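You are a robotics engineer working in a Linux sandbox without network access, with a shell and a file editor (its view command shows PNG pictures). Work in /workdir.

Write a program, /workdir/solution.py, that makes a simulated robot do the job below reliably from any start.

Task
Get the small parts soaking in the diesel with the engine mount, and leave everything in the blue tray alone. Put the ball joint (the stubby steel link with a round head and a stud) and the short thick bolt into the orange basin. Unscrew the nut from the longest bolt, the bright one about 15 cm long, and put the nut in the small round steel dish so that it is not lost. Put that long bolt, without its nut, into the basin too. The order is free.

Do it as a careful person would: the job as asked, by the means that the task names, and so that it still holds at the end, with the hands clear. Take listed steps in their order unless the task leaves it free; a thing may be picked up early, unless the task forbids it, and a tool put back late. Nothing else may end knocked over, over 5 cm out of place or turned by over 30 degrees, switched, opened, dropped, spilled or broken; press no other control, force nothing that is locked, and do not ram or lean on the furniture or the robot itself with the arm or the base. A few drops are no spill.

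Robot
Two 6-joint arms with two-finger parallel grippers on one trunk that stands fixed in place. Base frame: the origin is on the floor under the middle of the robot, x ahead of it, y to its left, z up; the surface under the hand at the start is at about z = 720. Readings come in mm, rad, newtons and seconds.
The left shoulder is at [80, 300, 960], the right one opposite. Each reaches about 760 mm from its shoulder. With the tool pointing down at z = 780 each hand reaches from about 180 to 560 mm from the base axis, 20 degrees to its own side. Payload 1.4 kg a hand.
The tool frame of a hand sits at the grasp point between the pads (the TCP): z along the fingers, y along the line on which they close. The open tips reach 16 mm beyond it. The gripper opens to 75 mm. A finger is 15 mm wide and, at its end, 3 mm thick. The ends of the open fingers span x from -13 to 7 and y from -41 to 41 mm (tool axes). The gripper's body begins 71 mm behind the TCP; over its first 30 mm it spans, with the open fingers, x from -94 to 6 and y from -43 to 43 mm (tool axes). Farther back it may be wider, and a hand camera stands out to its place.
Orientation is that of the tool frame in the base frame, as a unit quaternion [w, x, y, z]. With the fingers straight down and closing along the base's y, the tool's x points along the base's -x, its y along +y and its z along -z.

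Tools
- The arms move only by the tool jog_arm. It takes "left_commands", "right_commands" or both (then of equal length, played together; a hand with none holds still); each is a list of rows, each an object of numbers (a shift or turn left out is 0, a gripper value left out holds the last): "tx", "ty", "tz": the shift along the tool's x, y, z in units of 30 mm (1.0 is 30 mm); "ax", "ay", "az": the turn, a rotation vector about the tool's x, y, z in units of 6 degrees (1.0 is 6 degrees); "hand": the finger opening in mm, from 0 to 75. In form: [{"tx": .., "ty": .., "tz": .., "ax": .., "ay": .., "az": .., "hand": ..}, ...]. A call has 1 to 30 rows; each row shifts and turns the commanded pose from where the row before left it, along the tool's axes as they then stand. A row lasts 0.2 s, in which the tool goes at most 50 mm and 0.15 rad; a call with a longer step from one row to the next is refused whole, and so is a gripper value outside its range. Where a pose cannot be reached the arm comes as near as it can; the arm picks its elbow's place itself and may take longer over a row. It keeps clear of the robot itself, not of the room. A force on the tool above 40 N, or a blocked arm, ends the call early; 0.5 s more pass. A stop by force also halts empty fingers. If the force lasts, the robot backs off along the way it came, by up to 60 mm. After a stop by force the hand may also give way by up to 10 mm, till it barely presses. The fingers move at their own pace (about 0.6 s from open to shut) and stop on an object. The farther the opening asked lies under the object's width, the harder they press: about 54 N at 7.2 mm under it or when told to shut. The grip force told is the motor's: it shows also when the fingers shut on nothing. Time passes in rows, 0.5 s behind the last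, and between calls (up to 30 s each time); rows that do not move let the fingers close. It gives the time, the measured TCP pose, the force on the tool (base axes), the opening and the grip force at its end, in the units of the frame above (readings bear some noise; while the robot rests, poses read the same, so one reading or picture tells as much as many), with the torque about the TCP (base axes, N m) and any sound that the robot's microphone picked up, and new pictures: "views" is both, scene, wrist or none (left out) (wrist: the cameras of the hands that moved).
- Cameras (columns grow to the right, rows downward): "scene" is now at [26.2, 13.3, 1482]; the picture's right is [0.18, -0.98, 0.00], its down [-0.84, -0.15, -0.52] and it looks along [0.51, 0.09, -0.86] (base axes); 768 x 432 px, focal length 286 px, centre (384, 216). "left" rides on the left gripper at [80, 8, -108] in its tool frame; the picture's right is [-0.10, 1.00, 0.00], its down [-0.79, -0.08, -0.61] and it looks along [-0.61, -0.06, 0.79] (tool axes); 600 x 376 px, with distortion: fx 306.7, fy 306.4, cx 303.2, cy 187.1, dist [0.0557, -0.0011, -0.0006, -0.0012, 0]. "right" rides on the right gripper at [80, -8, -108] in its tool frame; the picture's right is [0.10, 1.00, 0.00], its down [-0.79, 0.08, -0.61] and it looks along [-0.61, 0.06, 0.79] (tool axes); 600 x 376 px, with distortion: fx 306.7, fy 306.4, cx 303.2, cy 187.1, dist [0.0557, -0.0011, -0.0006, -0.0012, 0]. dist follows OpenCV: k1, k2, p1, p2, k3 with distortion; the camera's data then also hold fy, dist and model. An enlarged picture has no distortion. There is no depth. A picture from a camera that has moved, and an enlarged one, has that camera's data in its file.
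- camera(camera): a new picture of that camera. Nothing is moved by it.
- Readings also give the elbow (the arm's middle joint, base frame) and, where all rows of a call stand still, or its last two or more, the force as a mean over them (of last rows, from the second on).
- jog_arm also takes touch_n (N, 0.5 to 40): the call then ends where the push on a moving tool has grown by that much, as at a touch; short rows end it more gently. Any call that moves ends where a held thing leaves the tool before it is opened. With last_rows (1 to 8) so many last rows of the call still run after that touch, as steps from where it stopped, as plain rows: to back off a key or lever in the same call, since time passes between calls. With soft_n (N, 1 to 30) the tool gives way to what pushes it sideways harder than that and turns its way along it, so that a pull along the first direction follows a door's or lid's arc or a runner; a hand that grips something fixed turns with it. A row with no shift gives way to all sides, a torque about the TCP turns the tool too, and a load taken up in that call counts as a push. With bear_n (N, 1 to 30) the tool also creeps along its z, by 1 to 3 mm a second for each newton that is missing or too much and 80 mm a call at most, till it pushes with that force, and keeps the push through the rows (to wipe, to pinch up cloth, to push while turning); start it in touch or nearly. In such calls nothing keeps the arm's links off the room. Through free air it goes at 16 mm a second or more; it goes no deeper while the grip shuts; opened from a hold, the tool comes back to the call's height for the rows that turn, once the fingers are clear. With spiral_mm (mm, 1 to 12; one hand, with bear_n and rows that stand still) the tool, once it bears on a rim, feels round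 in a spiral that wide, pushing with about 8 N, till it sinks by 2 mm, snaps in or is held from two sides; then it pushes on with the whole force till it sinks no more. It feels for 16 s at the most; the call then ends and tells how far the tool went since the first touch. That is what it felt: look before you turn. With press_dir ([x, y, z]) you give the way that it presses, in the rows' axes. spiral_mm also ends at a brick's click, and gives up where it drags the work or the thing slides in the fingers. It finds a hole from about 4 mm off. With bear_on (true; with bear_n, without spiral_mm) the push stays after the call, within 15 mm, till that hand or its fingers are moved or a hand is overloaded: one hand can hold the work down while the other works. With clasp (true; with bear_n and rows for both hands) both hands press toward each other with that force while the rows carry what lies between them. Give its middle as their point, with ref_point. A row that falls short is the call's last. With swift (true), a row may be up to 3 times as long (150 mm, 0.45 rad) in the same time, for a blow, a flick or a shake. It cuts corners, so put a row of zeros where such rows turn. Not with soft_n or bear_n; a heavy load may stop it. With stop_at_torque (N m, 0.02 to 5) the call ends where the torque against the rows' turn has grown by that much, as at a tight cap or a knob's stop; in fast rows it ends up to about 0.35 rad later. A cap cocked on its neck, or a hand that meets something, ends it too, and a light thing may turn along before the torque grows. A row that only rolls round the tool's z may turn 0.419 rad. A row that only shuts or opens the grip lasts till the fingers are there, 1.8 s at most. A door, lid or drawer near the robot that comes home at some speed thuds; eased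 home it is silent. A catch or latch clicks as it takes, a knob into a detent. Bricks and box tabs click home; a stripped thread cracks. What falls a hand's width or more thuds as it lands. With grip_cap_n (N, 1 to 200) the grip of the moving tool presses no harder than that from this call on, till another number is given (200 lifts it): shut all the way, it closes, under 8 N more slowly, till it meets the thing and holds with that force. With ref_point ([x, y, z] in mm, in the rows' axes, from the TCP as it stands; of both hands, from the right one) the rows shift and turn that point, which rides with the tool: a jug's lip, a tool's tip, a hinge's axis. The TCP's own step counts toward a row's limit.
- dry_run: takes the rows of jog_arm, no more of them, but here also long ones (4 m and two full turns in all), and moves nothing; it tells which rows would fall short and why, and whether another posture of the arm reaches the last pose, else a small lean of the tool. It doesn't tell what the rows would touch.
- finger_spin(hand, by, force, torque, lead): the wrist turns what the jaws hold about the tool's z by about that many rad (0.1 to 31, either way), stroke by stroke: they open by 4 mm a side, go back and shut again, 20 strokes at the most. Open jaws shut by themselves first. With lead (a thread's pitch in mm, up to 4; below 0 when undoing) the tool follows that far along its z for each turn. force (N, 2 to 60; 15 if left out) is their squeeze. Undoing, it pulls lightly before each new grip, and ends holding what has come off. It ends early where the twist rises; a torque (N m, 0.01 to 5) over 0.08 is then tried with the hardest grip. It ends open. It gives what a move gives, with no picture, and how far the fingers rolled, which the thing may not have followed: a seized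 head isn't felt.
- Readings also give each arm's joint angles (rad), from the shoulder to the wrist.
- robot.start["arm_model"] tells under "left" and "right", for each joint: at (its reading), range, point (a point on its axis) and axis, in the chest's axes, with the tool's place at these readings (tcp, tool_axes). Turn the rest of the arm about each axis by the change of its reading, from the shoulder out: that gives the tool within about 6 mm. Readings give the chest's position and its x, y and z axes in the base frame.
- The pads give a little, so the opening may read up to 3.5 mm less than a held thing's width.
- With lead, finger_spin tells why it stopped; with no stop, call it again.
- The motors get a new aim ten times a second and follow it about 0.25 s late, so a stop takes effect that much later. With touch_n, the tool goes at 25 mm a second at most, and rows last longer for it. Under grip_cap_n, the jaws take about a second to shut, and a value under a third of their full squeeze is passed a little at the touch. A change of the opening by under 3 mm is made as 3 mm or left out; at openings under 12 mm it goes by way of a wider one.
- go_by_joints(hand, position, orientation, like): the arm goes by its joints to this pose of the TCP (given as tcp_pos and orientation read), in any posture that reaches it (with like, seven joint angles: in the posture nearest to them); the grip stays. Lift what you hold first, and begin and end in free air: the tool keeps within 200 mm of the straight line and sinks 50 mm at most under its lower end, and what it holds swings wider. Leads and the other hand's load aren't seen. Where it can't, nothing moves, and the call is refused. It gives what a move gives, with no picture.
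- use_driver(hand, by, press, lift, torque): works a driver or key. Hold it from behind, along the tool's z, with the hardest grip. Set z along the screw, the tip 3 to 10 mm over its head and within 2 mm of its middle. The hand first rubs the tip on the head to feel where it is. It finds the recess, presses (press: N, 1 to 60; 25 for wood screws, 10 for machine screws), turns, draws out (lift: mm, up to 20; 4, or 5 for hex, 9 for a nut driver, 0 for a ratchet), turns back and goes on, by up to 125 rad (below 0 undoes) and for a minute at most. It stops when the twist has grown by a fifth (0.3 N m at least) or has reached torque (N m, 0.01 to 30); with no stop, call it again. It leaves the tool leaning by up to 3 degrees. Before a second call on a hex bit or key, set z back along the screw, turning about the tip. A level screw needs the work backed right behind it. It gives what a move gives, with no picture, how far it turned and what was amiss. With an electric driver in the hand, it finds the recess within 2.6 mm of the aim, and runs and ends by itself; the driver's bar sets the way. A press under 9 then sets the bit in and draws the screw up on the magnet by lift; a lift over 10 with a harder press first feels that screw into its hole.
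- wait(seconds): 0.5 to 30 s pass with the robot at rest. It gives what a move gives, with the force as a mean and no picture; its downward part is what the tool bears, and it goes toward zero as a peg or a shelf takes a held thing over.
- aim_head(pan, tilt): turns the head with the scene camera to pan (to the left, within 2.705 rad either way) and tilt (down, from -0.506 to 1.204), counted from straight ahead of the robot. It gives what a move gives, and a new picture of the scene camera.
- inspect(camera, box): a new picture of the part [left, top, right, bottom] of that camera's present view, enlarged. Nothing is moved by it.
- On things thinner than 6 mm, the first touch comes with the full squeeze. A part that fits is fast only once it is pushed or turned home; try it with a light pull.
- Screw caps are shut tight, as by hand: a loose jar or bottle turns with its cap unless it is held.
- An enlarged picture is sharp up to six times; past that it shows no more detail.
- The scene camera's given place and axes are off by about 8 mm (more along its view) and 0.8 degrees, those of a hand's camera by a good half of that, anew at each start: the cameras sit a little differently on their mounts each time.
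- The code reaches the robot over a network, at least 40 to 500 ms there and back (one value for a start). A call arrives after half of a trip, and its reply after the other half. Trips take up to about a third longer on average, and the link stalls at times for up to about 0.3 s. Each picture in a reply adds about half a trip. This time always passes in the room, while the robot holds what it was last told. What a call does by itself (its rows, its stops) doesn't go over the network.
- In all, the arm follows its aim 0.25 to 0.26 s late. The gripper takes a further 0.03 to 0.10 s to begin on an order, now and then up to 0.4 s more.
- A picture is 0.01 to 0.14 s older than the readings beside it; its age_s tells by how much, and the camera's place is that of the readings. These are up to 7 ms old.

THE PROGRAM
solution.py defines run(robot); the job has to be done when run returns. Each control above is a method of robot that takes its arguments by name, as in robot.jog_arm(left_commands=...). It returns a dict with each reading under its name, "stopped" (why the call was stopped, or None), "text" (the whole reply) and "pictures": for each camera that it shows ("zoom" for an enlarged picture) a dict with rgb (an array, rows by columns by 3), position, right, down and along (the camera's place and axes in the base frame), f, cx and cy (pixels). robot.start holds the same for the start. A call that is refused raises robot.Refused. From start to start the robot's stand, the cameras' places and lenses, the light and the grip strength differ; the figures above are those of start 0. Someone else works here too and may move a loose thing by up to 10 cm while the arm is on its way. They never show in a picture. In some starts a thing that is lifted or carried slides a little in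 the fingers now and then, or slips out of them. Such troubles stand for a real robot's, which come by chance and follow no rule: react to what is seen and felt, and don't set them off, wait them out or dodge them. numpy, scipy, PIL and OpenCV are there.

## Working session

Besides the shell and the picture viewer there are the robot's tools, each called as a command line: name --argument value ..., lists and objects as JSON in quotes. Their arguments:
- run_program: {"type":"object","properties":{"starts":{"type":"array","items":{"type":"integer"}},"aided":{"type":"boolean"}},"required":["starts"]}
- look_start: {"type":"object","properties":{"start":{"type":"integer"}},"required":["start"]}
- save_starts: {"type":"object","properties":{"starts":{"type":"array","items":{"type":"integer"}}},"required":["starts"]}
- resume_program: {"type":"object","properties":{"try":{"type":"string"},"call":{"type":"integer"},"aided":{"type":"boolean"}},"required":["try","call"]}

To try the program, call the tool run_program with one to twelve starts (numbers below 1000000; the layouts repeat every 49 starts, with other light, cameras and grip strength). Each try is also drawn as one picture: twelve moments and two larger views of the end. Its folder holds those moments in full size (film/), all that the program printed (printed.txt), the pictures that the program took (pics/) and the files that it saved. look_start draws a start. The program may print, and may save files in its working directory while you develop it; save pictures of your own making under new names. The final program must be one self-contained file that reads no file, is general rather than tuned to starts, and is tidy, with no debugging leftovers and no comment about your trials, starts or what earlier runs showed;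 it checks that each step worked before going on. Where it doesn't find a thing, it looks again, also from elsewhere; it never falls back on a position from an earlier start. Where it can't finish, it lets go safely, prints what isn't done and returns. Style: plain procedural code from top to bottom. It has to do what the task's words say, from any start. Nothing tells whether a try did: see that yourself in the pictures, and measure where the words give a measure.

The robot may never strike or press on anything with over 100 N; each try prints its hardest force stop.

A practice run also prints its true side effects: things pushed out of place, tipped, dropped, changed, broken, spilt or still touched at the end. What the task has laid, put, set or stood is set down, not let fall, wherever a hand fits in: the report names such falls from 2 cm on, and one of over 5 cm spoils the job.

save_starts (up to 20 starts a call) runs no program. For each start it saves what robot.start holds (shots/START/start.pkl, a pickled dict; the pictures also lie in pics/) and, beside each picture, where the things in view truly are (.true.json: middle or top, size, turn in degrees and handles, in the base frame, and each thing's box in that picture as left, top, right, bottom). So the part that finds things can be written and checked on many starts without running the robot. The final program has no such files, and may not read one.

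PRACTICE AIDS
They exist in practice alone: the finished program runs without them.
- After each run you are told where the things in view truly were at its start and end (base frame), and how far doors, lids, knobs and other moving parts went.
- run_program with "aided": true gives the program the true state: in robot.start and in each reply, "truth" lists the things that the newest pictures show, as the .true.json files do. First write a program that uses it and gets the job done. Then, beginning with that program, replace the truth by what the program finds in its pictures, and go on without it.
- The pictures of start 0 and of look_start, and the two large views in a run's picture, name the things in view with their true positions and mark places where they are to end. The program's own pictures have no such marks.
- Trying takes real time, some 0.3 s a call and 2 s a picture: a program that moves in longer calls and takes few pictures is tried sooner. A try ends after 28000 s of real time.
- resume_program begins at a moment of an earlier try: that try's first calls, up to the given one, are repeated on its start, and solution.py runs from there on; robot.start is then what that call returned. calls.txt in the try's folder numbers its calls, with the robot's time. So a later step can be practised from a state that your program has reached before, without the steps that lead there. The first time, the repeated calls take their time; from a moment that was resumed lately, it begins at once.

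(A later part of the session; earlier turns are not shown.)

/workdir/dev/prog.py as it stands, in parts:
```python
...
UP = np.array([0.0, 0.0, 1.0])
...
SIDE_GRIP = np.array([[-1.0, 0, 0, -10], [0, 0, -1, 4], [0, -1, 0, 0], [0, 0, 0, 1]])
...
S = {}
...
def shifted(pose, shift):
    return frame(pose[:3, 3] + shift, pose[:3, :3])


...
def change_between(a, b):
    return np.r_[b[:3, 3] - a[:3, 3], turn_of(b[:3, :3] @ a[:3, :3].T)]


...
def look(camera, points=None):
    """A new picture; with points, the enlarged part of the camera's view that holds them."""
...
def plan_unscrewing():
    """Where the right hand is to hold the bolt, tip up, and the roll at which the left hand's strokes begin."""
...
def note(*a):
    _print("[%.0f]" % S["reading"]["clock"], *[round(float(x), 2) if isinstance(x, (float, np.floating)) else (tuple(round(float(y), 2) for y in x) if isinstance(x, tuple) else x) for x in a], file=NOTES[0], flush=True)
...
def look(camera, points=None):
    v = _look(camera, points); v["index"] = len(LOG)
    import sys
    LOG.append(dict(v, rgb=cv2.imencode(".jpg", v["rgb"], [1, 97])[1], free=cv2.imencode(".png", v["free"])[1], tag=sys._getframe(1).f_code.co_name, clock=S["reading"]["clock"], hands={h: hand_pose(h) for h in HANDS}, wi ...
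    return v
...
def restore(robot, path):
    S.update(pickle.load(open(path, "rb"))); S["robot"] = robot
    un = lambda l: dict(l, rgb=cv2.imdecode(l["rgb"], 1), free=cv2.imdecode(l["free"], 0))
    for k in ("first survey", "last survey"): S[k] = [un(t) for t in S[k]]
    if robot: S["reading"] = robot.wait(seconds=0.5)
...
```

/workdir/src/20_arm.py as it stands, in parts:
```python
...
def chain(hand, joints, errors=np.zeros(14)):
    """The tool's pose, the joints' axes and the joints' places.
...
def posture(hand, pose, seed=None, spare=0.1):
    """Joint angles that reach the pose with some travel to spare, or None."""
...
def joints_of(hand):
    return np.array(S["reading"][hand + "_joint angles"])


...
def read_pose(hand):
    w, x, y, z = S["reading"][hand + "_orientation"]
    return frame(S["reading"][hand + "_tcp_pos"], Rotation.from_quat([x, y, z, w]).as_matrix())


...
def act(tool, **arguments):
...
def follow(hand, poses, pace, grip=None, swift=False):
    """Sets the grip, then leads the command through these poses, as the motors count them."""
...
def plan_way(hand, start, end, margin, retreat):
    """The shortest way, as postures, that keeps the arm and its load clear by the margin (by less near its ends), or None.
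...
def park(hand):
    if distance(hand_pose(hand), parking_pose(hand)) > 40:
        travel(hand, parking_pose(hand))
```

```bash
cd /workdir; cat src/60_nut.py src/80_begin.py; cat dev/hooks.py dev/build.sh dev/full.py
```

```text
# ---------------------------------------------------------------- the long bolt and its nut

def hand_over():
    """Passes the long bolt from the left hand into the right one, which takes it from the side."""
    if S["in hand"]["left"][0, 0] < 0 or inverse(S["in hand"]["left"])[0, 3] > -30:
        return put_back("left")
    giving = np.vstack([gripper_balls("left", 36), load_balls("left")])
    taking, options = gripper_balls("right", 60), []
    for (x, y, cost), height, yaw, lean in product(WORK_PLACES, (830, 855, 880, 905), (135, 150), (0, 15, -15, -28)):
        bolt = frame((*(S["basin"] + [x, y]), height), about("z", yaw))
        left, right = bolt @ frame(axes=about("x", lean)) @ inverse(S["in hand"]["left"]), bolt @ SIDE_GRIP
        gap = min(room_at("right", right, taking), 40)
        if gap > 10 and gap_between(placed(left, gripper_balls("left", 36)), placed(right, taking)) > 4:
            poses = left, backed(left, 50), shifted(left, 110 * right[:3, 2])
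            gap = min(gap, *[room_at("left", pose, giving) for pose in poses])
            options.append((gap - 0.1 * height - 0.1 * abs(lean) - cost, gap, left, right))
    _, gap, left, right = max(options, key=lambda option: option[0], default=(0, 0, None, None))
    if gap < 10:
        raise Setback("there is no place to pass the bolt")
    note("handover", gap, right[:3, 3], right[:3, 2], left[:3, 2])
    waiting = shifted(left, 110 * right[:3, 2])
    travel("left", waiting, within=3)
    set_grip("right", 60)
    travel("right", right, within=2)
    left = hand_pose("right") @ inverse(right) @ left
    line("left", left, pace=12, within=1.5)
    look("right"); look("scene", corners_of(area_around(right[:2, 3], 130), right[2, 3]))
    set_grip("right", 0)
    note("passed", opening("right"), change_between(hand_pose("right"), right)[:3])
    if not 6 < opening("right") < 12:
        set_grip("right", 60)
        line("left", waiting)
        raise Setback("the right hand missed the bolt")
    S["held"], S["in hand"]["right"] = {"left": None, "right": S["held"]["left"]}, inverse(SIDE_GRIP)
    line("left", backed(left, 50), grip=36)
    if not holds("right"):
        raise Setback("the bolt was lost as it was passed")


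def over_nut(bolt, along, roll):
    """The left tool's pose on the bolt's axis, facing its tip."""
    return bolt @ frame((along, 0, 0), about("y", -90) @ about("z", 180 + roll))


def plan_unscrewing():
    """Where the right hand is to hold the bolt, tip up, and the roll at which the left hand's strokes begin."""
    holding, turning = np.vstack([gripper_balls("right", 10), load_balls("right")]), gripper_balls("left", 38)
    options = []
    for (x, y, cost), height, yaw, tilt in product(WORK_PLACES, (845, 865, 885), (135, 150), (10, 20, 30)):
        bolt = frame((*(S["basin"] + [x, y]), height), about("z", yaw) @ about("y", tilt - 90))
        gap = min(room_at("right", bolt @ SIDE_GRIP, holding), 32)
        options.append((gap - 0.1 * height - 0.1 * tilt - cost, gap, bolt))
    for _, gap, bolt in sorted(options, key=lambda option: -option[0]):
        for first in (75, 60, 90, 45) if gap > 15 else ():
            poses = [over_nut(bolt, along, first - roll) for along in (45, 135) for roll in (-10, 90, 190)]
            if all(room_at("left", pose, turning) > 20 for pose in poses):
                note("unscrew at", gap, bolt[:3, 3], bolt[:3, 0], first)
                return bolt, first
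    raise Setback("there is no place to unscrew the nut")


def left_on_bolt():
    """The left tool's place in the frame of the bolt that the right hand holds."""
    return carry(inverse(held_pose("right")), hand_pose("left")[:3, 3])


def centre_on_grip(roll, before=None):
    """Corrects where the bolt is taken to be by where the shut left hand has been drawn."""
    across, closing = over_nut(np.eye(4), 0, roll)[:3, :2].T
    shift = (left_on_bolt() @ closing) * closing
    if before is not None:
        shift += ((left_on_bolt() + before) @ across / 2) * across
    S["in hand"]["right"] = S["in hand"]["right"] @ frame(0.7 * shift)


def feel_for_nut(first):
    """Pinches its way down the thread, from two sides in turn, until the fingertips meet the nut; then opens around it."""
    for step, along in enumerate(range(84, 43, -5)):
        roll = first - 90 * (step % 2)
        line("left", over_nut(held_pose("right"), along, roll), pace=10, within=1.5, grip=38)
        width = set_grip("left", 7)
        note("feel", along, width, left_on_bolt())
        if width > 8.2:
            centre_on_grip(roll)
        if width > NUT_WIDTH - 3.5 and step > 0:
            along = left_on_bolt()[0] - 10
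            line("left", over_nut(held_pose("right"), along, first), pace=10, grip=38)
            return along
    raise Setback("the nut was not felt on the bolt")


def roll_left(start, end, first_roll, last_roll, grip, before=(), after=()):
    """One half turn of the left hand about the bolt, with straight moves to other places on the bolt around it."""
    marks = [*((along, first_roll) for along in before), *np.linspace((start, first_roll), (end, last_roll), 9)[1:],
             *((along, last_roll) for along in after)]
    follow("left", as_read("left", [over_nut(held_pose("right"), *mark) for mark in marks]), 8, grip, swift=True)


def unscrew():
    """Turns the nut off in half turns.  A light pull behind each tells whether it has come free."""
    bolt, first = plan_unscrewing()
    park("left")
    travel("right", bolt @ SIDE_GRIP, within=2)
    set_grip("left", 38)
    travel("left", over_nut(held_pose("right"), 130, first), within=3)
    look("left"); look("scene", corners_of(area_around(bolt[:2, 3], 130), bolt[2, 3]))
    along, last = feel_for_nut(first), first - 180
    look("left")
    for stroke in range(60):
        settle("left", over_nut(held_pose("right"), along, first), 2.5)
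        before = left_on_bolt()
        roll_left(along, along + THREAD_PITCH / 2, first, last, NUT_WIDTH - 3, after=[along + 14])
        along += THREAD_PITCH / 2
        if stroke % 6 == 0 or left_on_bolt()[0] - before[0] > 3.5: note(stroke, before - [along, 0, 0], left_on_bolt() - [before[0], 0, 0], opening("left"), opening("right"), S["in hand"]["right"][:3, 3])
        if not holds("right"):
            raise Setback("the bolt has left the right hand")
        if opening("left") < NUT_WIDTH - 2:
            line("left", over_nut(held_pose("right"), along + 14, last), grip=38)
            roll_left(along + 14, 110, last, first, 38)
            along = feel_for_nut(first)
            continue
        if left_on_bolt()[0] - before[0] > 5:
            line("left", over_nut(held_pose("right"), along + 28, last), pace=8)
            if left_on_bolt()[0] - before[0] > 16:
                break
        centre_on_grip(last, before)
        line("left", over_nut(held_pose("right"), along, last), pace=15)
        roll_left(along, along, last, first, 38)
    else:
        raise Setback("the nut does not come off")
    note("off after", stroke + 1)
    S["held"], S["in hand"]["left"] = {"left": "nut", "right": "bare bolt"}, frame((0, 0, 5), about("x", 180))
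    S["to do"] = ["nut", "bare bolt"] + [name for name in S["to do"] if name != "long bolt"]
    S["first place"].pop("long bolt", None)
    line("left", over_nut(held_pose("right"), along + 55, last), grip=0)
    look("left")


# ---------------------------------------------------------------- the job

def read_start(robot):
    start = robot.start
    S.clear()
    S.update({"robot": robot, "reading": start, "chest": np.array(start["chest position"], float),
              "model": {hand: {key: np.array(value, float) for key, value in start["arm_model"][hand].items()} for hand in HANDS},
              "lens": {camera: view_from(picture) for camera, picture in start["pictures"].items()},
              "errors": {hand: np.zeros(14) for hand in HANDS}, "head error": np.zeros(6),
              "to do": ["long bolt", "short bolt", "ball joint"], "held": dict.fromkeys(HANDS), "in hand": {},
              "first place": {}, "lying": {}, "doubted": np.eye(4), "missed": [], "laid": [], "delivered": set()})
    S["aim"] = {hand: read_pose(hand) for hand in HANDS}
    S["eye"] = {hand: inverse(read_pose(hand)) @ S["lens"][hand]["pose"] for hand in HANDS}


def find_vessels():
    if not any(find_basin() for _ in range(3)):
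        raise Setback("the basin with the engine mount was not found")
    if not any(find_dish("scene", np.array([400, 950, y, y + 650])) for y in (0, -650, -325)):
        raise Setback("the dish was not found")


def prepare():
    """Clears the head camera's view, calibrates, and notes where the parts lie."""
    for hand in HANDS:
        follow(hand, as_read(hand, [shifted(hand_pose(hand), 70 * UP), parking_pose(hand)]), 45)
    S["lens"]["scene"] = view_from(act("aim_head", pan=0.0, tilt=1.0)["pictures"]["scene"])
    find_vessels()
    tiles = survey()
    calibrate(tiles)
    S["first survey"] = S["last survey"] = tiles = [dict(tile, pose=plain_view("scene")["pose"]) for tile in tiles]
    del S["basin"]
    find_vessels()
    for name in S["to do"]:
        score, lying = find_part(name, tiles, BENCH_AREA, open_bench(tiles[0], BENCH_AREA))
        if score > 0.4:
            S["first place"][name] = S["lying"][name] = lying


def has_arrived(name, tiles):
    return nut_in_dish() if name == "nut" else name in SOAKING_PLACES and new_in_basin(S["last survey"], tiles)


def fetch(name):
    """Looks the bench over with both hands parked, and takes the part up unless it has arrived where it belongs."""
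    for hand in HANDS:
        park(hand)
    find_vessels()
    tiles = survey()
    if name in S["delivered"] and has_arrived(name, tiles):
        return S["to do"].remove(name)
    lying = locate(name, tiles)
    if lying is None and name not in S["lying"] and has_arrived(name, tiles):
        return S["to do"].remove(name)
    if lying is None:
        lying = search_with_hands(name)
    if lying is None:
        raise Setback("the %s was not found" % name)
    S["lying"][name], S["last survey"] = lying, tiles
    for hand in HANDS if name in ("long bolt", "bare bolt", "nut") else HANDS[::-1]:
        plan = plan_grasp(hand, name, lying)
        if plan:
            return take(hand, name, *plan)
    raise Setback("neither hand can reach the %s" % name)


def next_step(name):
    left, right = S["held"]["left"], S["held"]["right"]
    if left == "nut":
        put_in_dish("left")
    elif right in SOAKING_PLACES:
        park("left")
        put_in_basin("right")
    elif right == "long bolt" and np.abs(S["in hand"]["right"] @ SIDE_GRIP - np.eye(4))[:3, :3].max() < 0.1:
        unscrew()
    elif left in ("long bolt", "bare bolt"):
        hand_over()
    elif left or right:
        put_back("left" if left else "right")
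    else:
        fetch(name)


def recover():
    """After a setback: feels what the hands still hold, draws them back, and lays the long bolt down to begin it anew."""
    for hand in HANDS:
        if S["held"][hand] and set_grip(hand, 0) < 5:
            print("the %s has slipped from the %s hand" % (S["held"][hand], hand))
            S["held"][hand] = None
    for hand in HANDS:
        away = backed(hand_pose(hand), 55)
        if not S["held"][hand] and distance(away, parking_pose(hand)) > 100 and posture(hand, away, joints_of(hand), 0.03) is not None:
            line(hand, away, pace=12, grip=38)
    for hand in HANDS:
        name, raised = S["held"][hand], shifted(hand_pose(hand), 25 * UP)
        if name and not S["held"][OTHER[hand]]:
            park(OTHER[hand])
            if raised[2, 3] < BENCH + 130 and room_at(hand, raised, gripper_balls(hand, opening(hand))) > 10:
                line(hand, raised)
            if name == "long bolt" or (hand, name) == ("left", "bare bolt"):
                put_back(hand)


def work():
    """Goes from step to step until each part is done or has met with too many setbacks."""
    setbacks, upset = Counter(), False
    while any(setbacks[name] < 7 for name in S["to do"]):
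        name = S["held"]["left"] or S["held"]["right"] or min(S["to do"], key=lambda name: (setbacks[name] + 2) // 4.5)
        setbacks[name] += 0.1
        if setbacks[name] > 12:
            break
        try:
            if upset:
                recover()
            elif setbacks[name] > 7 and name in S["held"].values():
                put_back("left" if S["held"]["left"] else "right")
            else:
                next_step(name)
            upset = False
            checkpoint("s%d" % CALLS[0])
        except Setback as setback:
            print(setback)
            look("scene"); look("left"); look("right")
            setbacks[name] += 1
            upset = True


def run(robot):
    read_start(robot)
    try:
        prepare()
        work()
        for hand in HANDS:
            if S["held"][hand]:
                put_back(hand)
            park(hand)
    except Setback as setback:
        print(setback)
    print("Not done: " + ", ".join(S["to do"]) if S["to do"] else "All done.")


# ======== development hooks
import pickle, time
np.set_printoptions(precision=2, suppress=True, linewidth=170)
LOG = []
def note(*a):
    _print("[%.0f]" % S["reading"]["clock"], *[round(float(x), 2) if isinstance(x, (float, np.floating)) else (tuple(round(float(y), 2) for y in x) if isinstance(x, tuple) else x) for x in a], file=NOTES[0], flush=True)
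import builtins, sys
_print = builtins.print
NOTES = [sys.stdout]
def print(*a):
    if NOTES[0] is not sys.stdout: note("!!", *a)
    if not str(a[0]).startswith("   "): _print(*[str(x)[:70] for x in a])
_look = look
def look(camera, points=None):
    v = _look(camera, points); v["index"] = len(LOG)
    import sys
    LOG.append(dict(v, rgb=cv2.imencode(".jpg", v["rgb"], [1, 97])[1], free=cv2.imencode(".png", v["free"])[1], tag=sys._getframe(1).f_code.co_name, clock=S["reading"]["clock"], hands={h: hand_pose(h) for h in HANDS}, widths={h: opening(h) for h in HANDS}))
    return v
def checkpoint(name):
    d = {k: v for k, v in S.items() if k not in ("robot",) and (k != "tiles" or name == "cal")}
    d["lens"] = {k: dict(v, rgb=np.zeros(v["rgb"].shape[:2] + (0,))) for k, v in d["lens"].items()}
    d["reading"] = {k: v for k, v in d["reading"].items() if k != "pictures"}
    for k in ("first survey", "last survey"): d[k] = [dict(t, rgb=cv2.imencode(".jpg", t["rgb"], [1, 97])[1], free=cv2.imencode(".png", t["free"])[1]) for t in d[k]]
    pickle.dump(d, open("S_%s.pkl" % name, "wb")); note("checkpoint", name, "calls", CALLS[0])
LOG_INDEX = lambda t: t["index"]
CALLS = [0]
def count_calls(robot):
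    class P:
        def __getattr__(s, k):
            a = getattr(robot, k)
            if not callable(a) or k == "Refused": return a
            def f(**kw):
                CALLS[0] += 1
                r = a(**kw)
                for t in r.get("truth") or []:
                    p = t.get("centre") or t.get("middle")
                    if p and not (t["name"] == "bolt nut" and p[0] > 850) and t["name"] in ("ball joint", "wash basin", "thick short bolt", "longest bolt", "bolt nut", "steel parts dish", "engine mount"):
                        if t["name"] not in TRUTH or np.abs(np.subtract(p, TRUTH[t["name"]])).max() > 1.5: note("   truth", t["name"], p, t.get("turn_deg", t.get("yaw", "")))
                        TRUTH[t["name"]] = p
                for h in HANDS:
                    if h + "_wrist_force" in r and np.linalg.norm(r[h + "_wrist_force"]) > 27: note("   FORCE", h, r[h + "_wrist_force"], sys._getframe(3).f_code.co_name, sys._getframe(4).f_code.co_name)
                if r.get("stopped"): print("   STOPPED", k, r["stopped"])
                if "sound" in r.get("text", "") or "heard" in r.get("text", ""): print("   SOUND", [l for l in r["text"].split("\n") if "sound" in l or "heard" in l])
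                return r
            return f
    return P()
TRUTH = {}
def restore(robot, path):
    S.update(pickle.load(open(path, "rb"))); S["robot"] = robot
    un = lambda l: dict(l, rgb=cv2.imdecode(l["rgb"], 1), free=cv2.imdecode(l["free"], 0))
    for k in ("first survey", "last survey"): S[k] = [un(t) for t in S[k]]
    if robot: S["reading"] = robot.wait(seconds=0.5)
def dump():
    pickle.dump(LOG, open("log.pkl", "wb"))
def run(robot):
    NOTES[0] = open("notes.txt", "w")
    t = time.time(); c = time.process_time()
    try: trial(count_calls(robot))
    finally:
        dump(); print("real", round(time.time() - t), "cpu", round(time.process_time() - c), "MB", __import__("resource").getrusage(0).ru_maxrss // 1000)
#!/bin/bash
# build.sh trial.py : development build
cd /workdir
cat src/*.py | sed 's/^def run(robot)/def real_run(robot)/' > dev/prog.py
cat dev/hooks.py >> dev/prog.py
cat dev/prog.py $1 > solution.py
python3 -m py_compile solution.py
def trial(robot): real_run(robot)
```

```bash
cd /workdir; cat src/30_cam.py src/40_find.py
```

```text
# ---------------------------------------------------------------- cameras

def view_from(picture):
    axes = np.array([picture["right"], picture["down"], picture["along"]], float).T
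    return {"rgb": picture["rgb"], "pose": frame(picture["position"], turn(turn_of(axes))),
            "focal": np.array([picture["f"], picture.get("fy", picture["f"])]),
            "centre": np.array([picture["cx"], picture["cy"]]), "dist": picture.get("dist")}


def pixels(view, points):
    seen = carry(inverse(view["pose"]), points)
    flat = seen[..., :2] / np.maximum(seen[..., 2:], 1e-3)
    if view["dist"] is not None:
        k1, k2, p1, p2, _ = view["dist"]
        x, y = np.clip(flat[..., 0], -2, 2), np.clip(flat[..., 1], -2, 2)
        r2 = x * x + y * y
        gain = 1 + r2 * (k1 + r2 * k2)
        flat = np.stack([x * gain + 2 * p1 * x * y + p2 * (r2 + 2 * x * x),
                         y * gain + p1 * (r2 + 2 * y * y) + 2 * p2 * x * y], -1)
    return flat * view["focal"] + view["centre"]


def on_level(pose, rays, height):
    """Where rays, given in a camera's own axes, meet the level plane at this height."""
    rays = rays @ pose[:3, :3].T
    return pose[:3, 3] + rays * ((height - pose[2, 3]) / rays[..., 2:])


def plain_view(camera):
    """The camera's lens and its best known pose, without a new picture."""
    pose = nudged(S["lens"]["scene"]["pose"], S["head error"]) if camera == "scene" else hand_pose(camera) @ S["eye"][camera]
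    return dict(S["lens"][camera], pose=pose)


def look(camera, points=None):
    """A new picture; with points, the enlarged part of the camera's view that holds them."""
    plain = plain_view(camera)
    if points is None:
        picture = act("camera", camera=camera)["pictures"][camera]
    else:
        size = np.array(plain["rgb"].shape[1::-1])
        spots = pixels(S["lens"][camera] if camera == "scene" else plain, points)
        low, high = np.clip(spots.min(0), 0, size), np.clip(spots.max(0), 0, size)
        half = size / 2 * np.clip(((high - low) / size).max(), 1 / 6, 1)
        middle = np.clip((low + high) / 2, half, size - half)
        box = np.r_[middle - half, middle + half].round().astype(int).tolist()
        picture = act("inspect", camera=camera, box=box)["pictures"]["zoom"]
    view = dict(view_from(picture), pose=plain["pose"], camera=camera)
    view["free"] = np.full(view["rgb"].shape[:2], 255, np.uint8)
    if camera != "scene":
        for side in (1, -1):
            finger = (FINGER_HULL + [0, opening(camera) / 2, 0]) * [1, side, 1]
            corners = pixels(view, carry(hand_pose(camera), finger)).astype(np.int32)
            cv2.fillConvexPoly(view["free"], cv2.convexHull(corners), 0)
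        body = pixels(view, carry(hand_pose(camera), BODY_HULL)).astype(np.int32)
        cv2.fillConvexPoly(view["free"], cv2.convexHull(body), 0)
    return view


def area_around(middle, reach):
    return np.array([middle[0] - reach, middle[0] + reach, middle[1] - reach, middle[1] + reach]).round()


def corners_of(area, height):
    return [(x, y, height) for x in area[:2] for y in area[2:]]


def area_grid(area, height, step):
    x, y = np.meshgrid(np.arange(area[0], area[1], step), np.arange(area[2], area[3], step), indexing="ij")
    return np.stack([x, y, np.full_like(x, height)], -1)


def plan_view(views, area, height, step):
    """The pictures as seen from straight above (rows along x, columns along y), and where they show anything."""
    x, y = np.ogrid[area[0]:area[1]:step, area[2]:area[3]:step]
    image, seen = np.zeros((x.size, y.size, 3), np.uint8), np.zeros((x.size, y.size), bool)
    for view in views:
        (fx, fy), (cx, cy), (along, eye) = view["focal"], view["centre"], view["pose"][:3, 2:].T
        to_camera = inverse(view["pose"])[:3] @ [[0, step, area[0]], [step, 0, area[2]], [0, 0, height], [0, 0, 1]]
        spots, _ = cv2.initUndistortRectifyMap(np.array([[fx, 0, cx], [0, fy, cy], [0, 0, 1]]), view["dist"],
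                                               np.linalg.inv(to_camera), np.eye(3), seen.shape[::-1], cv2.CV_32FC2)
        depth = along[0] * x + (along[1] * y + along[2] * height - along @ eye)
        free = (cv2.remap(view["free"], spots, None, cv2.INTER_LINEAR) == 255) & (depth > 0.4 * np.hypot(x - eye[0], y - eye[1]))
        if free.any():
            rgb = blur(view["rgb"], max(0.3, 0.4 * step * fx / np.median(depth[free][::50])))
            image[free] = cv2.remap(rgb, spots, None, cv2.INTER_LINEAR)[free]
            seen |= free
    return image, seen


def brightness(rgb):
    return np.log(cv2.cvtColor(rgb, cv2.COLOR_RGB2GRAY).astype(np.float32) + 15)


def blur(image, width):
    return cv2.GaussianBlur(image, (0, 0), width)


def blur_seen(image, seen, width):
    weight = seen.astype(np.float32)
    return blur(image * weight, width) / np.maximum(blur(weight, width), 1e-3)


def peak(scores):
    return np.array(np.unravel_index(scores.argmax(), scores.shape))


# ---------------------------------------------------------------- calibration

def fingertip_shift(hand):
    """How far the fingertips appear from where they should, in the tool's axes."""
    tool = hand_pose(hand)
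    view = look(hand, carry(tool, [(0, y, z) for y in (-52, 52) for z in (-5, 25)]))
    light = blur(brightness(view["rgb"]), 1.0)
    reach = int(0.1 * view["focal"][0])
    slope_v, slope_u = (np.pad(slope, 3 * reach) for slope in np.gradient(light))
    outlines, normals, spots = [], [], []
    for side in (1, -1):
        corners = (FINGERTIP + [0, opening(hand) / 2, 0]) * [1, side, 1]
        marks = np.vstack([np.linspace(a, b, 6, endpoint=False) for a, b in zip(corners, corners[1:])] + [corners[-1]])
        along = unit(np.diff(pixels(view, carry(tool, marks)), axis=0))
        outlines.append((marks[1:] + marks[:-1]) / 2)
        normals.append(side * along[:, ::-1] * [-1, 1])
        expected, score = pixels(view, carry(tool, outlines[-1])), 0
        for (u, v), normal in zip(expected.round().astype(int) + 2 * reach, normals[-1]):
            window = np.s_[v:v + 2 * reach + 1, u:u + 2 * reach + 1]
            score = score + np.tanh(8 * (slope_u[window] * normal[0] + slope_v[window] * normal[1]))
        spots.append(expected + peak(score)[::-1] - reach)
    outline, normal, spot = np.vstack(outlines), np.vstack(normals), np.vstack(spots)
    shift = least_squares(lambda d: (pixels(view, carry(tool, outline + d)) - spot).ravel(), np.zeros(3)).x
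    across = pixels(view, carry(tool, outline + shift))[:, None] + normal[:, None] * np.arange(-5, 5.1, 0.25)[:, None]
    rise = np.gradient(map_coordinates(light, across[..., ::-1].transpose(2, 0, 1), order=1, mode="nearest"), axis=1)
    edge = across[np.arange(len(across)), rise.argmax(1)]
    return least_squares(lambda d: ((pixels(view, carry(tool, outline + d)) - edge) * normal).sum(1),
                         shift, loss="soft_l1").x


def stone_pattern(image, seen):
    light = brightness(image)
    return (blur_seen(light, seen, 1) - blur_seen(light, seen, 7)) * seen


def match_bench(view, pattern):
    """Rays of a hand camera and the spots of the bench's pattern that they show, or None."""
    first, half = view["pose"], 18
    for reach in (45, 6):
        image, seen = plan_view([view], BENCH_AREA, BENCH, 1)
        grid = area_grid(BENCH_AREA, BENCH, 1.0)
        seen &= np.linalg.norm(grid - view["pose"][:3, 3], axis=2) < 1.7 * (view["pose"][2, 3] - BENCH)
        own = stone_pattern(image, seen)
        usable = cv2.erode(seen.astype(np.uint8), np.ones((2 * half + 1,) * 2), borderValue=0)
        cells = 12 * np.argwhere(usable[::12, ::12])
        padded, pairs = np.pad(pattern, half + reach), []
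        for i, j in cells[::1 + len(cells) // 250]:
            window = padded[i:i + 2 * (half + reach) + 1, j:j + 2 * (half + reach) + 1]
            scores = cv2.matchTemplate(window, own[i - half:i + half + 1, j - half:j + half + 1], cv2.TM_CCOEFF_NORMED)
            a, b = peak(scores)
            if scores[a, b] > 0.5 and 0 < min(a, b) and max(a, b) < 2 * reach:
                fine = [(s[0] - s[2]) / (2 * (s[0] + s[2] - 2 * s[1]) - 1e-9)
                        for s in (scores[a - 1:a + 2, b], scores[a, b - 1:b + 2])]
                pairs.append((grid[i, j], grid[i, j] + [a + fine[0] - reach, b + fine[1] - reach, 0]))
        if len(pairs) < 20:
            return None
        here, there = np.array(pairs).transpose(1, 0, 2)
        agree = cv2.findHomography(here[:, :2], there[:, :2], cv2.RANSAC, 0.7 + reach / 25)[1].ravel() > 0
        if agree.sum() < 20:
            return None
        rays, spots = carry(inverse(view["pose"]), here[agree]), there[agree]
        fit = least_squares(lambda d: np.r_[(on_level(nudged(first, d), rays, BENCH) - spots).ravel(), d / POSE_SCALE / 50],
                            np.zeros(6), x_scale=POSE_SCALE)
        view = dict(view, pose=nudged(first, fit.x))
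    thin = 1 + len(rays) // 60
    return rays[::thin], spots[::thin]


def beside_basin(hand, x, y, z, yaw, pitch, lean):
    """A tool pose on the hand's own side of the basin."""
    side = SIDE[hand]
    return frame((S["basin"][0] + x, S["basin"][1] + y * side, z),
                 about("x", lean * side) @ about("y", pitch) @ about("z", yaw * side) @ DOWN)


def calibrate(tiles):
    """Measures the errors of the cameras' mounts and of the joints' zeros from views of the bench."""
    pattern, sights = stone_pattern(*plan_view(tiles, BENCH_AREA, BENCH, 1)), []
    head = plain_view("scene")["pose"]
    for hand in HANDS:
        shifts = []
        set_grip(hand, 75)
        for pose in (beside_basin(hand, *place) for place in CALIBRATION_POSES):
            if room_at(hand, pose, gripper_balls(hand, 75)) < 35:
                continue
            travel(hand, pose)
            if len(shifts) < 3:
                shifts.append(fingertip_shift(hand))
            match = match_bench(look(hand), pattern)
            if match:
                sights.append((hand, joints_of(hand), read_pose(hand), match[0], carry(inverse(head), match[1])))
        if sum(sight[0] == hand for sight in sights) < 3:
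            raise Setback("the %s camera cannot be matched to the bench" % hand)
        S["eye"][hand] = shifted(S["eye"][hand], -np.median(shifts, axis=0))
        park(hand)

    def unpack(errors, hand):
        own, at = errors[6:22] if hand == "left" else errors[22:38], S["model"][hand]["at"]
        arm = np.insert(own[:13], 2, 0) + np.r_[np.zeros(13), WRIST_SAG]
        arm[7:10] += chain(hand, at)[0][:3, 3] - chain(hand, at, arm)[0][:3, 3] + own[6:9]
        return arm, frame((6, 0, TIP), turn(own[13:])) @ frame((-6, 0, -TIP)) @ S["eye"][hand]

    def misfit(scaled):
        errors, misses = scaled * spread, [scaled]
        scene = nudged(head, errors[:6])
        for (hand, joints, read, rays, scene_rays), play in zip(sights, errors[38:].reshape(-1, 6)):
            arm, eye = unpack(errors, hand)
            pose = nudged(correction(hand, joints, arm) @ read, play) @ eye
            misses.append((on_level(pose, rays, BENCH) - on_level(scene, scene_rays, BENCH))[:, :2].ravel() / 0.7)
        return np.concatenate(misses)

    per_hand = [0.008] * 3 + [0.035] * 3 + [1] * 3 + [0.008, 0.008, 0.001, 0.004] + [0.006] * 3
    spread = np.r_[[7] * 3, [0.01] * 3, per_hand * 2, ([0.8] * 3 + [0.002] * 3) * len(sights)]
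    errors = least_squares(misfit, np.zeros(len(spread)), max_nfev=6).x * spread
    S["head error"] = errors[:6]
    for hand in HANDS:
        S["errors"][hand], S["eye"][hand] = unpack(errors, hand)


# ---------------------------------------------------------------- finding things

def edge_field(light, floor=0.05):
    """Two channels that tell the direction of the edges, whichever side is the brighter."""
    along_x, along_y = np.gradient(light)
    strength = along_x ** 2 + along_y ** 2 + floor ** 2
    return np.dstack([(along_x ** 2 - along_y ** 2) / strength, 2 * along_x * along_y / strength])


def correlate(image, template):
    """The sum of products for the template's middle at each pixel."""
    half = template.shape[0] // 2
    padded = cv2.copyMakeBorder(image, half, half, half, half, cv2.BORDER_CONSTANT)
    return cv2.matchTemplate(padded, template.astype(np.float32), cv2.TM_CCORR)


def ring_score(image, seen, radius):
    """For each pixel, the share of a circle round it that runs along edges."""
    x, y = np.mgrid[-radius - 4:radius + 5, -radius - 4:radius + 5]
    weight, angle = np.exp(-(np.hypot(x, y) - radius) ** 2 / 2), 2 * np.arctan2(y, x)
    field = edge_field(blur(brightness(image), 0.7)) * cv2.erode(seen.astype(np.uint8), np.ones((5, 5)))[..., None]
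    return correlate(field, np.dstack([np.cos(angle), np.sin(angle)]) * (weight / weight.sum())[..., None])


def orange(image):
    red, green, blue = blur(image, 1).astype(np.float32).transpose(2, 0, 1) + 10
    return (red > 1.35 * green) & (red > 1.8 * blue)


def find_basin():
    """Finds the basin, and the engine mount in it unless the basin stands where it stood.  False if it is not seen."""
    area, (radius, height) = np.array([300, 1100, -600, 600]), BASIN_WALL[-1]
    image, seen = plan_view([look("scene")], area, BENCH + height, 2)
    x, y = np.mgrid[-110:111, -110:111]
    wall = (np.hypot(x, y) > 70) & (np.hypot(x, y) < 100)
    colour = correlate((orange(image) & seen).astype(np.float32), wall / wall.sum())
    if colour.max() < 0.3:
        return False
    area = area_around(area[::2] + 2 * peak(colour), 270)
    view = look("scene", corners_of(area_around(area[::2] + 270, 235), BENCH + height))
    image, seen = plan_view([view], area, BENCH + height, 1)
    rim = np.minimum(ring_score(image, seen, radius + 5), ring_score(image, seen, radius - 5))[230:310, 230:310]
    basin = area[::2] + 230 + peak(rim)
    note("basin", basin, colour.max(), rim.max())
    if rim.max() < 0.2:
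        return False
    if "basin" not in S or np.linalg.norm(basin - S["basin"]) > 3:
        score, mount = find_mount(view, basin)
        note("mount", score, mount[:2, 3] - basin, heading(mount[:, 0]))
        if score < 0.5:
            return False
        S.update(basin=basin, mount=mount)
    return True


def find_mount(view, basin):
    """The best fit of the bright top edges of the engine mount's two plates: its score and the mount's pose."""
    area = area_around(basin, 190)
    image, _ = plan_view([view], area, BENCH + MOUNT_BLOCKS[1, 1, 2], 1)
    (xx, xy), (_, yy) = map(np.gradient, np.gradient(blur(np.log(image.min(2).astype(np.float32) + 15), 1.8)))
    x, y, best = *np.mgrid[-105:106, -105:106], (0, 0, 0, 0)
    for yaw in range(-90, 90, 2):
        c, s = about("z", yaw)[:2, 0].tolist()
        ridges = np.clip(-20 * (c * c * xx + 2 * c * s * xy + s * s * yy), 0, 1)
        deep, wide = c * x + s * y, abs(c * y - s * x)
        lines = np.exp(-(deep - 3) ** 2) + np.exp(-(deep - 50) ** 2)
        plates, beyond = lines * (wide < 60), lines * (abs(wide - 74) < 8)
        scores = correlate(cv2.dilate(ridges, np.ones((2, 2))), (plates - beyond) / plates.sum())[90:290, 90:290]
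        best = max(best, (scores.max(), yaw, *(area[::2] + 90 + peak(scores))))
    return best[0], frame((*best[2:], BENCH), about("z", best[1]))


def find_dish(camera, area):
    """Finds the dish by its rim.  False if it is not seen."""
    radius, height = DISH_WALL[-1]
    view = look(camera, corners_of(area, BENCH + height) if camera == "scene" else None)
    image, seen = plan_view([view], area, BENCH + height, 1)
    scores = ring_score(image, seen & ~orange(image), radius)
    note("dish", camera, area[::2] + peak(scores), scores.max())
    if scores.max() < 0.25:
        return False
    S["dish"] = area[::2] + peak(scores)
    return True


def steel_features(light, seen=None):
    """Edge direction, darkness and highlights of a plan view at 0.5 mm a pixel, brought to 1 mm a pixel."""
    light = blur(light, 0.8)
    matt = cv2.morphologyEx(light, cv2.MORPH_OPEN, cv2.getStructuringElement(cv2.MORPH_ELLIPSE, (13, 13)))
    around = blur(matt, 20) if seen is None else blur_seen(matt, seen, 20)
    features = np.dstack([edge_field(light), 1.5 * np.clip(around - matt, -0.3, 0.6), 2 * np.clip(light - matt - 0.3, 0, 0.8)])
    if seen is not None:
        features *= cv2.erode(seen.astype(np.uint8), np.ones((7, 7)))[..., None]
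    return np.ascontiguousarray(blur(features, 1.8)[::2, ::2])


def sketch(name, axes, ray):
    """The features that a part with these axes shows in a plan view, when it is seen along the ray."""
    half = int(max(np.hypot(*end) for piece in PARTS[name]["pieces"] for end in piece[:2])) + 18
    spots = (area_grid([-half, half + 0.1] * 2, 0, 0.5) @ axes).astype(np.float32)
    grey, nearest, ray = np.zeros(spots.shape[:2]), np.full(spots.shape[:2], np.inf), ray @ axes
    for start, end, radius, finish in PARTS[name]["pieces"]:
        start, end = np.r_[start, 0], np.r_[end, 0]
        along = unit(end - start)
        sideways = unit(np.cross(along, ray))
        inward = np.cross(sideways, along)
        length, across, depth = ((spots - start) @ np.array([along, sideways, inward]).T).transpose(2, 0, 1)
        chord, slope = np.sqrt(np.maximum(radius ** 2 - across ** 2, 0)), ray @ along + 1e-6
        caps = -length / slope, (along @ (end - start) - length) / slope
        wall = (-chord - depth) / (ray @ inward)
        enter = np.maximum(wall, np.minimum(*caps))
        hit = (enter < np.minimum((chord - depth) / (ray @ inward), np.maximum(*caps))) & (enter < nearest)
        dark, shine, width = FINISHES[finish]
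        grey[hit] = dark + shine * np.exp(-(across[hit] / radius / width) ** 4) * (enter == wall)[hit]
        nearest[hit] = enter[hit]
    body = (nearest < np.inf).astype(np.float32)
    return steel_features(np.log(15 + np.where(body > 0, grey, 110 * (1 - 0.6 * blur(body, 6)))).astype(np.float32))


def find_part(name, views, area, heed, like=None, filter=lambda light, height: light):
    """The best fit of a lying part to the heeded spots of a plan view: its score and its pose.

    With like, the part lies about that way round.
    """
    height = BENCH + PARTS[name]["height"]
    image, seen = plan_view(views, area, height, 0.5)
    features, spots = steel_features(filter(brightness(image), height), seen) * heed[..., None], area_grid(area, height, 1.0)

    def fit(yaw, roll, cell, reach):
        low, high = np.maximum(np.subtract(cell, reach), 0), np.add(cell, reach)
        window = features[low[0]:high[0], low[1]:high[1]]
        template = sketch(name, about("z", yaw) @ about("x", roll), unit(spots[cell] - views[0]["pose"][:3, 3]))
        weight, own = np.minimum(1, 4 * blur(np.linalg.norm(template, axis=2), 2)), (template ** 2).sum()
        common, energy = correlate(window, template), correlate((window ** 2).sum(2), weight)
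        scores = common * (1.4 / (np.maximum(energy, 0) + own) + 0.3 / own)
        return float(scores.max()), yaw, roll, tuple(peak(scores) + low)

    step = 4 if name in ("long bolt", "bare bolt") else 30 if name == "nut" else 10
    yaws, flips, rolls = range(0, 360, step), (0, 180), (0, 180) if name == "ball joint" else (0,)
    if like is not None:
        yaws, flips, rolls = heading(like[:, 0]) + np.arange(-40, 41, step), (0,), (0 if like[2, 2] > 0 else 180,)
    cells = np.argwhere(heed)
    if not len(cells):
        return 0, None
    middle, reach = tuple((cells.min(0) + cells.max(0)) // 2), np.ptp(cells, axis=0) // 2 + 10
    _, yaw, _, cell = max(fit(yaw, roll, middle, reach) for yaw in yaws for roll in rolls)
    fits = [fit(yaw + flip + change, roll, cell, 130)
            for flip, roll, change in product(flips, rolls, np.linspace(-step, step, 7))]
    score, yaw, roll, cell = max(fits)
    note(name, "score", score, "at", spots[cell], "yaw", yaw % 360, "roll", roll,
         "next", max([0] + [f[0] for f in fits if abs(f[1] - yaw) > 90 or f[2] != roll]))
    return score, frame(spots[cell], about("z", yaw) @ about("x", roll))


def survey():
    """Enlarged pictures of the bench within the arms' reach."""
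    return [look("scene", corners_of([x, x + 250, y - 190, y + 190], BENCH)) for x in (500, 280) for y in (-360, 360, 0)]


def darkening(before, after, area):
    """How much darker each spot of a plan view has become between two surveys."""
    old, new = (brightness(plan_view(views, area, BENCH + 8, 1)[0]) for views in (before, after))
    return blur(old - new, 1) - np.median(old - new)


def past_rim(eye, spots, middle, wall):
    """How far outside a vessel's rim the lines of sight from a camera to these spots pass."""
    radius, height = wall[-1]
    return np.linalg.norm(on_level(eye, carry(inverse(eye), spots), BENCH + height)[..., :2] - middle, axis=-1) - radius


def open_bench(view, area):
    """Where in a plan view a camera sees the bench itself, and not the vessels."""
    spots = area_grid(area, BENCH + 8, 1.0)
    return ((past_rim(view["pose"], spots, S["basin"], BASIN_WALL) > 6) & (past_rim(view["pose"], spots, S["dish"], DISH_WALL) > 6)
            & (np.linalg.norm(spots[..., :2] - S["dish"], axis=-1) > DISH_WALL[-1][0]))


def outline(name, lying, margin):
    """The spots of the bench's plan view that a lying part covers, with a margin."""
    spots = np.zeros(np.diff(BENCH_AREA)[::2], np.uint8)
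    for x, y, _, radius in placed(lying, part_balls(name)):
        cv2.circle(spots, (int(y - BENCH_AREA[2]), int(x - BENCH_AREA[0])), int(radius) + margin, 1, -1)
    return spots


def without_bench(light, height):
    """Takes the bench's own pattern, as the first survey shows it round the parts, out of a plan view's brightness."""
    bench = brightness(plan_view(S["first survey"], BENCH_AREA, height, 0.5)[0])
    for name, lying in S["first place"].items():
        cover = cv2.resize(outline(name, lying, 14), None, fx=2, fy=2)
        bench += blur(cover.astype(np.float32), 4) * (blur_seen(bench, cover == 0, 20) - bench)
    light = light - bench - np.median(light - bench)
    cracks = cv2.morphologyEx(bench, cv2.MORPH_BLACKHAT, np.ones((41, 41)))
    return light - cracks * np.clip(8 * blur(light, 1.5) - 0.5, 0, 1)


def locate(name, tiles):
    """The pose of a part on the bench, or None.  It is sought at its first place and wherever something is new."""
    darker = darkening(S["first survey"], tiles, BENCH_AREA)
    heed = cv2.dilate(blur(darker, 5), np.ones((13, 13))) > 0.12
    if name in S["first place"]:
        first = outline(name, S["first place"][name], 8) > 0
        if blur(np.abs(darker), 2.5)[first].max() < 0.15:
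            return S["first place"][name]
        heed |= first
    score, lying = find_part(name, tiles, BENCH_AREA, heed & open_bench(tiles[0], BENCH_AREA), filter=without_bench)
    return lying if score > 0.38 else None


def search_with_hands(name):
    """Looks for a part with the hands' cameras, from either side of the basin."""
    for hand in HANDS:
        pose = beside_basin(hand, -200, 340, 930, 35, 0, 0)
        if room_at(hand, pose, gripper_balls(hand, 75)) > 35:
            set_grip(hand, 75)
            travel(hand, pose)
            view, area = look(hand), area_around(S["basin"] + [-110, 300 * SIDE[hand]], 200)
            park(hand)
            score, lying = find_part(name, [view], area, open_bench(view, area))
            if score > (0.5 if name == "ball joint" else 0.7):
                return lying
    return None


def new_in_basin(before, after):
    area = area_around(S["basin"], BASIN_WALL[3][0])
    inside = np.linalg.norm(area_grid(area, BENCH, 1.0)[..., :2] - S["basin"], axis=2) < BASIN_WALL[3][0]
    count = (blur(np.abs(darkening(before, after, area)), 2.5)[inside] > 0.25).sum()
    note("new in basin", count)
    return count > 150


def nut_in_dish():
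    """Whether a dark spot of a nut's size lies on the dish's bright floor."""
    area, (radius, height) = area_around(S["dish"], 80), DISH_WALL[0]
    view, spots = look("scene", corners_of(area, BENCH)), area_grid(area, BENCH + height, 1.0)
    floor = ((np.linalg.norm(spots[..., :2] - S["dish"], axis=2) < radius - 5)
             & (past_rim(view["pose"], spots, S["dish"], DISH_WALL) < -6) & (past_rim(view["pose"], spots, S["basin"], BASIN_WALL) > 12))
    light = brightness(plan_view([view], area, BENCH + height, 1)[0])
    dark = blur(np.clip(np.median(light[floor]) - light, 0, 1) * floor, 4).max() if floor.any() else 0
    note("dark in dish", dark)
    return dark > 0.45
```

```bash
cd /workdir; ls runs/026_start14; sed -n 1,200p runs/026_start14/notes.txt | cut -c1-220 | head -70; sed -n 85,112p runs/026_start14/calls.txt | cut -c1-260
```

```text
S_s77.pkl
S_s90.pkl
calls.txt
film
film.png
log.pkl
notes.txt
pics
printed.txt
solution.py
[0]    truth ball joint [406.0, -303.0, 730.0] -90.0
[0]    truth wash basin [590.0, -50.0, 789.0] -90.0
[0]    truth thick short bolt [339.0, -220.0, 727.0] -90.0
[0]    truth longest bolt [377.0, 220.0, 728.0] -90.0
[0]    truth engine mount [637.0, -47.0, 793.0] 120.0
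[6]    truth bolt nut [328.0, 220.0, 728.0] -90.0
[7] basin [609 -58] 0.78 0.43
[7] mount 0.97 [ 10. -17.] 30.0
[7] dish scene [641 261] 0.69
[14]    truth steel parts dish [620.0, 270.0, 741.0] -90.0
[129] basin [591 -50] 0.78 0.58
[129] mount 0.96 [ 10. -18.] 30.0
[129] dish scene [619 270] 0.7
[129] long bolt score 0.86 at [378.  220.  728.5] yaw 180.0 roll 0 next 0.81
[129] short bolt score 0.86 at [ 340. -220.  727.] yaw 176.67 roll 0 next 0.52
[129] ball joint score 0.61 at [ 428. -303.  731.] yaw 183.33 roll 0 next 0.53
[129] basin [591 -50] 0.78 0.58
[129] dish scene [619 270] 0.7
[129] grasp left long bolt merit 18.63 gap 18.63 z [ 0.  0. -1.] y [0. 1. 0.] grip [-45.    0.    8.5]
[180] long bolt score 0.6 at [379.  218.  728.5] yaw 180.0 roll 0 next 0
[186] above grasp [-0.08  0.44  0.6 ] [-2.3, 0.5, 2.1]
[188] at grasp [ 0.5  -0.09  0.47] [-0.8, 0.1, 1.1]
[189] gripped long bolt 8.4 [ 0.17 -0.27  0.58] [0.2, -0.1, 1.7]
[189]    truth longest bolt [372.0, 221.0, 741.0] -90.0
[189]    truth bolt nut [323.0, 221.0, 742.0] -90.0
[191] checkpoint s77 calls 77
[191] handover 40 [397.24 230.1  905.  ] [0.71 0.71 0.  ] [ 0.  0. -1.]
[191]    truth longest bolt [468.0, 322.0, 898.0] -134.0
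[191]    truth bolt nut [433.0, 355.0, 897.0] -134.0
[197]    truth longest bolt [468.0, 320.0, 903.0] -135.0
[197]    truth bolt nut [434.0, 354.0, 902.0] -135.0
[200] travel right 45 49 top 1037.68
[216]    truth longest bolt [393.0, 244.0, 898.0] -136.0
[216]    truth bolt nut [359.0, 278.0, 897.0] -136.0
[219]    truth longest bolt [391.0, 242.0, 903.0] -135.0
[219]    truth bolt nut [357.0, 276.0, 901.0] -135.0
[223] passed 8.4 [-0.32 -1.11 -5.59]
[223]    truth longest bolt [391.0, 242.0, 898.0] -135.0
[223]    truth bolt nut [356.0, 276.0, 897.0] -135.0
[225] checkpoint s90 calls 90
[225] unscrew at 32 [393. 240. 865.] [-0.12  0.12  0.98] 60
[232]    truth longest bolt [392.0, 248.0, 865.0] -132.0
[232]    truth bolt nut [387.0, 257.0, 912.0] -132.0
[232] !!    STOPPED jog_arm stopped in row 30 (right hand): the arm was blocked; the commanded pose is now the measured one
[242] !! the right hand was stopped: stopped in row 30 (right hand): the arm was blocked; the commanded pose is now the measured one
[242]    truth longest bolt [392.0, 247.0, 861.0] -132.0
[242]    truth bolt nut [387.0, 257.0, 908.0] -132.0
[242] !!    STOPPED jog_arm stopped in row 2 (right hand): the arm was blocked; the commanded pose is now the measured one
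[245] !! the right hand was stopped: stopped in row 2 (right hand): the arm was blocked; the commanded pose is now the measured one
[245]    truth longest bolt [391.0, 246.0, 856.0] -132.0
[245]    truth bolt nut [387.0, 257.0, 903.0] -132.0
[245] !!    STOPPED jog_arm stopped in row 2 (right hand): the arm was blocked; the commanded pose is now the measured one
[248] !! the right hand was stopped: stopped in row 2 (right hand): the arm was blocked; the commanded pose is now the measured one
[248]    truth longest bolt [391.0, 245.0, 852.0] -133.0
[248]    truth bolt nut [387.0, 256.0, 899.0] -133.0
[248] !!    STOPPED jog_arm stopped in row 2 (right hand): the arm was blocked; the commanded pose is now the measured one
[250] !! the right hand was stopped: stopped in row 2 (right hand): the arm was blocked; the commanded pose is now the measured one
[250]    truth longest bolt [390.0, 244.0, 848.0] -133.0
[250]    truth bolt nut [387.0, 256.0, 895.0] -133.0
[250] !!    STOPPED jog_arm stopped in row 2 (right hand): the arm was blocked; the commanded pose is now the measured one
[253] !! the right hand was stopped: stopped in row 2 (right hand): the arm was blocked; the commanded pose is now the measured one
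[253]    truth longest bolt [390.0, 243.0, 844.0] -133.0
[253]    truth bolt nut [387.0, 256.0, 891.0] -133.0
[253] !!    STOPPED jog_arm stopped in row 2 (right hand): the arm was blocked; the commanded pose is now the measured one
[256] !! the right hand was stopped: stopped in row 2 (right hand): the arm was blocked; the commanded pose is now the measured one
[256]    truth longest bolt [389.0, 242.0, 841.0] -133.0
[256]    truth bolt nut [387.0, 256.0, 887.0] -133.0
[256] !!    STOPPED jog_arm stopped in row 2 (right hand): the arm was blocked; the commanded pose is now the measured one
[259] !! the right hand was stopped: stopped in row 2 (right hand): the arm was blocked; the commanded pose is now the measured one
[259]    truth longest bolt [389.0, 241.0, 837.0] -133.0
85 219.9 s jog_arm
86 221.1 s jog_arm
87 221.3 s camera
88 221.7 s inspect
89 223.4 s jog_arm
90 225.4 s jog_arm
91 232.2 s jog_arm
92 241.9 s jog_arm
93 242.1 s camera
94 242.5 s camera
95 242.9 s camera
96 244.7 s jog_arm
97 244.9 s camera
98 245.3 s camera
99 245.7 s camera
100 247.5 s jog_arm
101 247.9 s camera
102 248.3 s camera
103 248.7 s camera
104 250.5 s jog_arm
105 250.7 s camera
106 251.1 s camera
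107 251.4 s camera
108 253.2 s jog_arm
109 253.5 s camera
110 253.8 s camera
111 254.2 s camera
112 256.0 s jog_arm
```

```bash
cd /workdir; cat > dev/t27.py <<'EOF'
def trial(robot):
    restore(robot, "/workdir/runs/026_start14/S_s90.pkl")
    note("errors", S["errors"]["right"])
    def show(tag, r=None):
        r = r or S["reading"]
        note(tag, r["stopped"], "\n   j", np.array(r["right_joint angles"]).round(3).tolist(), "tcp", r["right_tcp_pos"], "F", r["right_wrist_force"], "T", r["right_wrist_torque"], "elbow", r["right_elbow"], "aim miss", change_between(read_pose("right"), S["aim"]["right"]))
    show("start")
    bolt, first = plan_unscrewing()
    park("left")
    show("parked")
    end = posture("right", bolt @ SIDE_GRIP, spare=0.03)
    note("end", end.round(3).tolist(), S["model"]["right"]["range"].round(2).tolist())
    way = plan_way("right", joints_of("right"), end, 45, 8)
    note("way", len(way))
    for j in way[1::2].tolist() + [way[-1]]:
        try: follow("right", [chain("right", np.array(j))[0]], 45)
        except Setback as s: note(s); note(S["reading"]["text"]); break
        show(str(np.round(j, 2).tolist()))
    show("w", act("wait", seconds=2))
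    look("scene"); look("left"); look("right")
    for k in range(2):
        try: follow("right", [S["aim"]["right"]], 10)
        except Setback as s: note(s)
        show("still")
    for k in range(3):
        try: follow("right", [shifted(S["aim"]["right"], 20 * UP)], 10)
        except Setback as s: note(s)
        show("up")
EOF
dev/build.sh dev/t27.py
```

```text
(no output)
```

resume_program --try "026_start14" --call 90 --aided true

```text
start 14: the program ran to its end; ended at 254 s after 14 calls; force stops 0; side effects: long bolt is still touched; picture: runs/027_start14/film.png
truly, at the start (base frame, mm): ball joint middle [406.0, -303.0, 730.0], turned -90.0 degrees; wash basin middle [590.0, -50.0, 789.0], turned -90.0 degrees; thick short bolt middle [339.0, -220.0, 727.0], turned -90.0 degrees; longest bolt middle [377.0, 220.0, 728.0], turned -90.0 degrees; ball stud middle [429.0, -334.0, 732.0], turned to -0.0 degrees (shut 0.0, open 22.0); steel parts dish middle [620.0, 270.0, 741.0], turned -90.0 degrees; wash rag middle [549.0, -141.0, 733.0], its own corners [[520.0, -169.0, 750.0], [582.0, -170.0, 740.0], [579.0, -111.0, 724.0], [518.0, -110.0, 729.0]], 96% lying open; emery paper middle [528.0, -23.0, 734.0], its own corners [[520.0, -52.0, 724.0], [559.0, -20.0, 724.0], [533.0, 7.0, 724.0], [495.0, -26.0, 730.0]], 83% lying open; engine mount middle [637.0, -47.0, 793.0], turned 120.0 degrees; stud nut middle [630.0, -10.0, 832.0], turned 120.0 degrees; mount bracket middle [600.0, 646.0, 745.0], turned -90.0 degrees
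truly, at the end (base frame, mm): ball joint middle [406.0, -303.0, 730.0], turned -90.0 degrees; wash basin middle [590.0, -50.0, 789.0], turned -90.0 degrees; longest bolt middle [401.0, 280.0, 925.0], turned -135.0 degrees; bolt nut middle [367.0, 314.0, 927.0], turned -135.0 degrees; steel parts dish middle [620.0, 270.0, 741.0], turned -90.0 degrees; emery paper middle [528.0, -23.0, 734.0], its own corners [[520.0, -52.0, 724.0], [559.0, -20.0, 724.0], [533.0, 7.0, 724.0], [495.0, -26.0, 730.0]], 83% lying open; mount bracket middle [600.0, 646.0, 745.0], turned -90.0 degrees; engine mount middle [637.0, -47.0, 793.0], turned 120.0 degrees
truly, parts that move: ball stud turns from 0 (shut) to 22 (open) degrees: -0 at the start, -0 to -0 on the way, -0 at the end
real 59 cpu 6 MB 119
```

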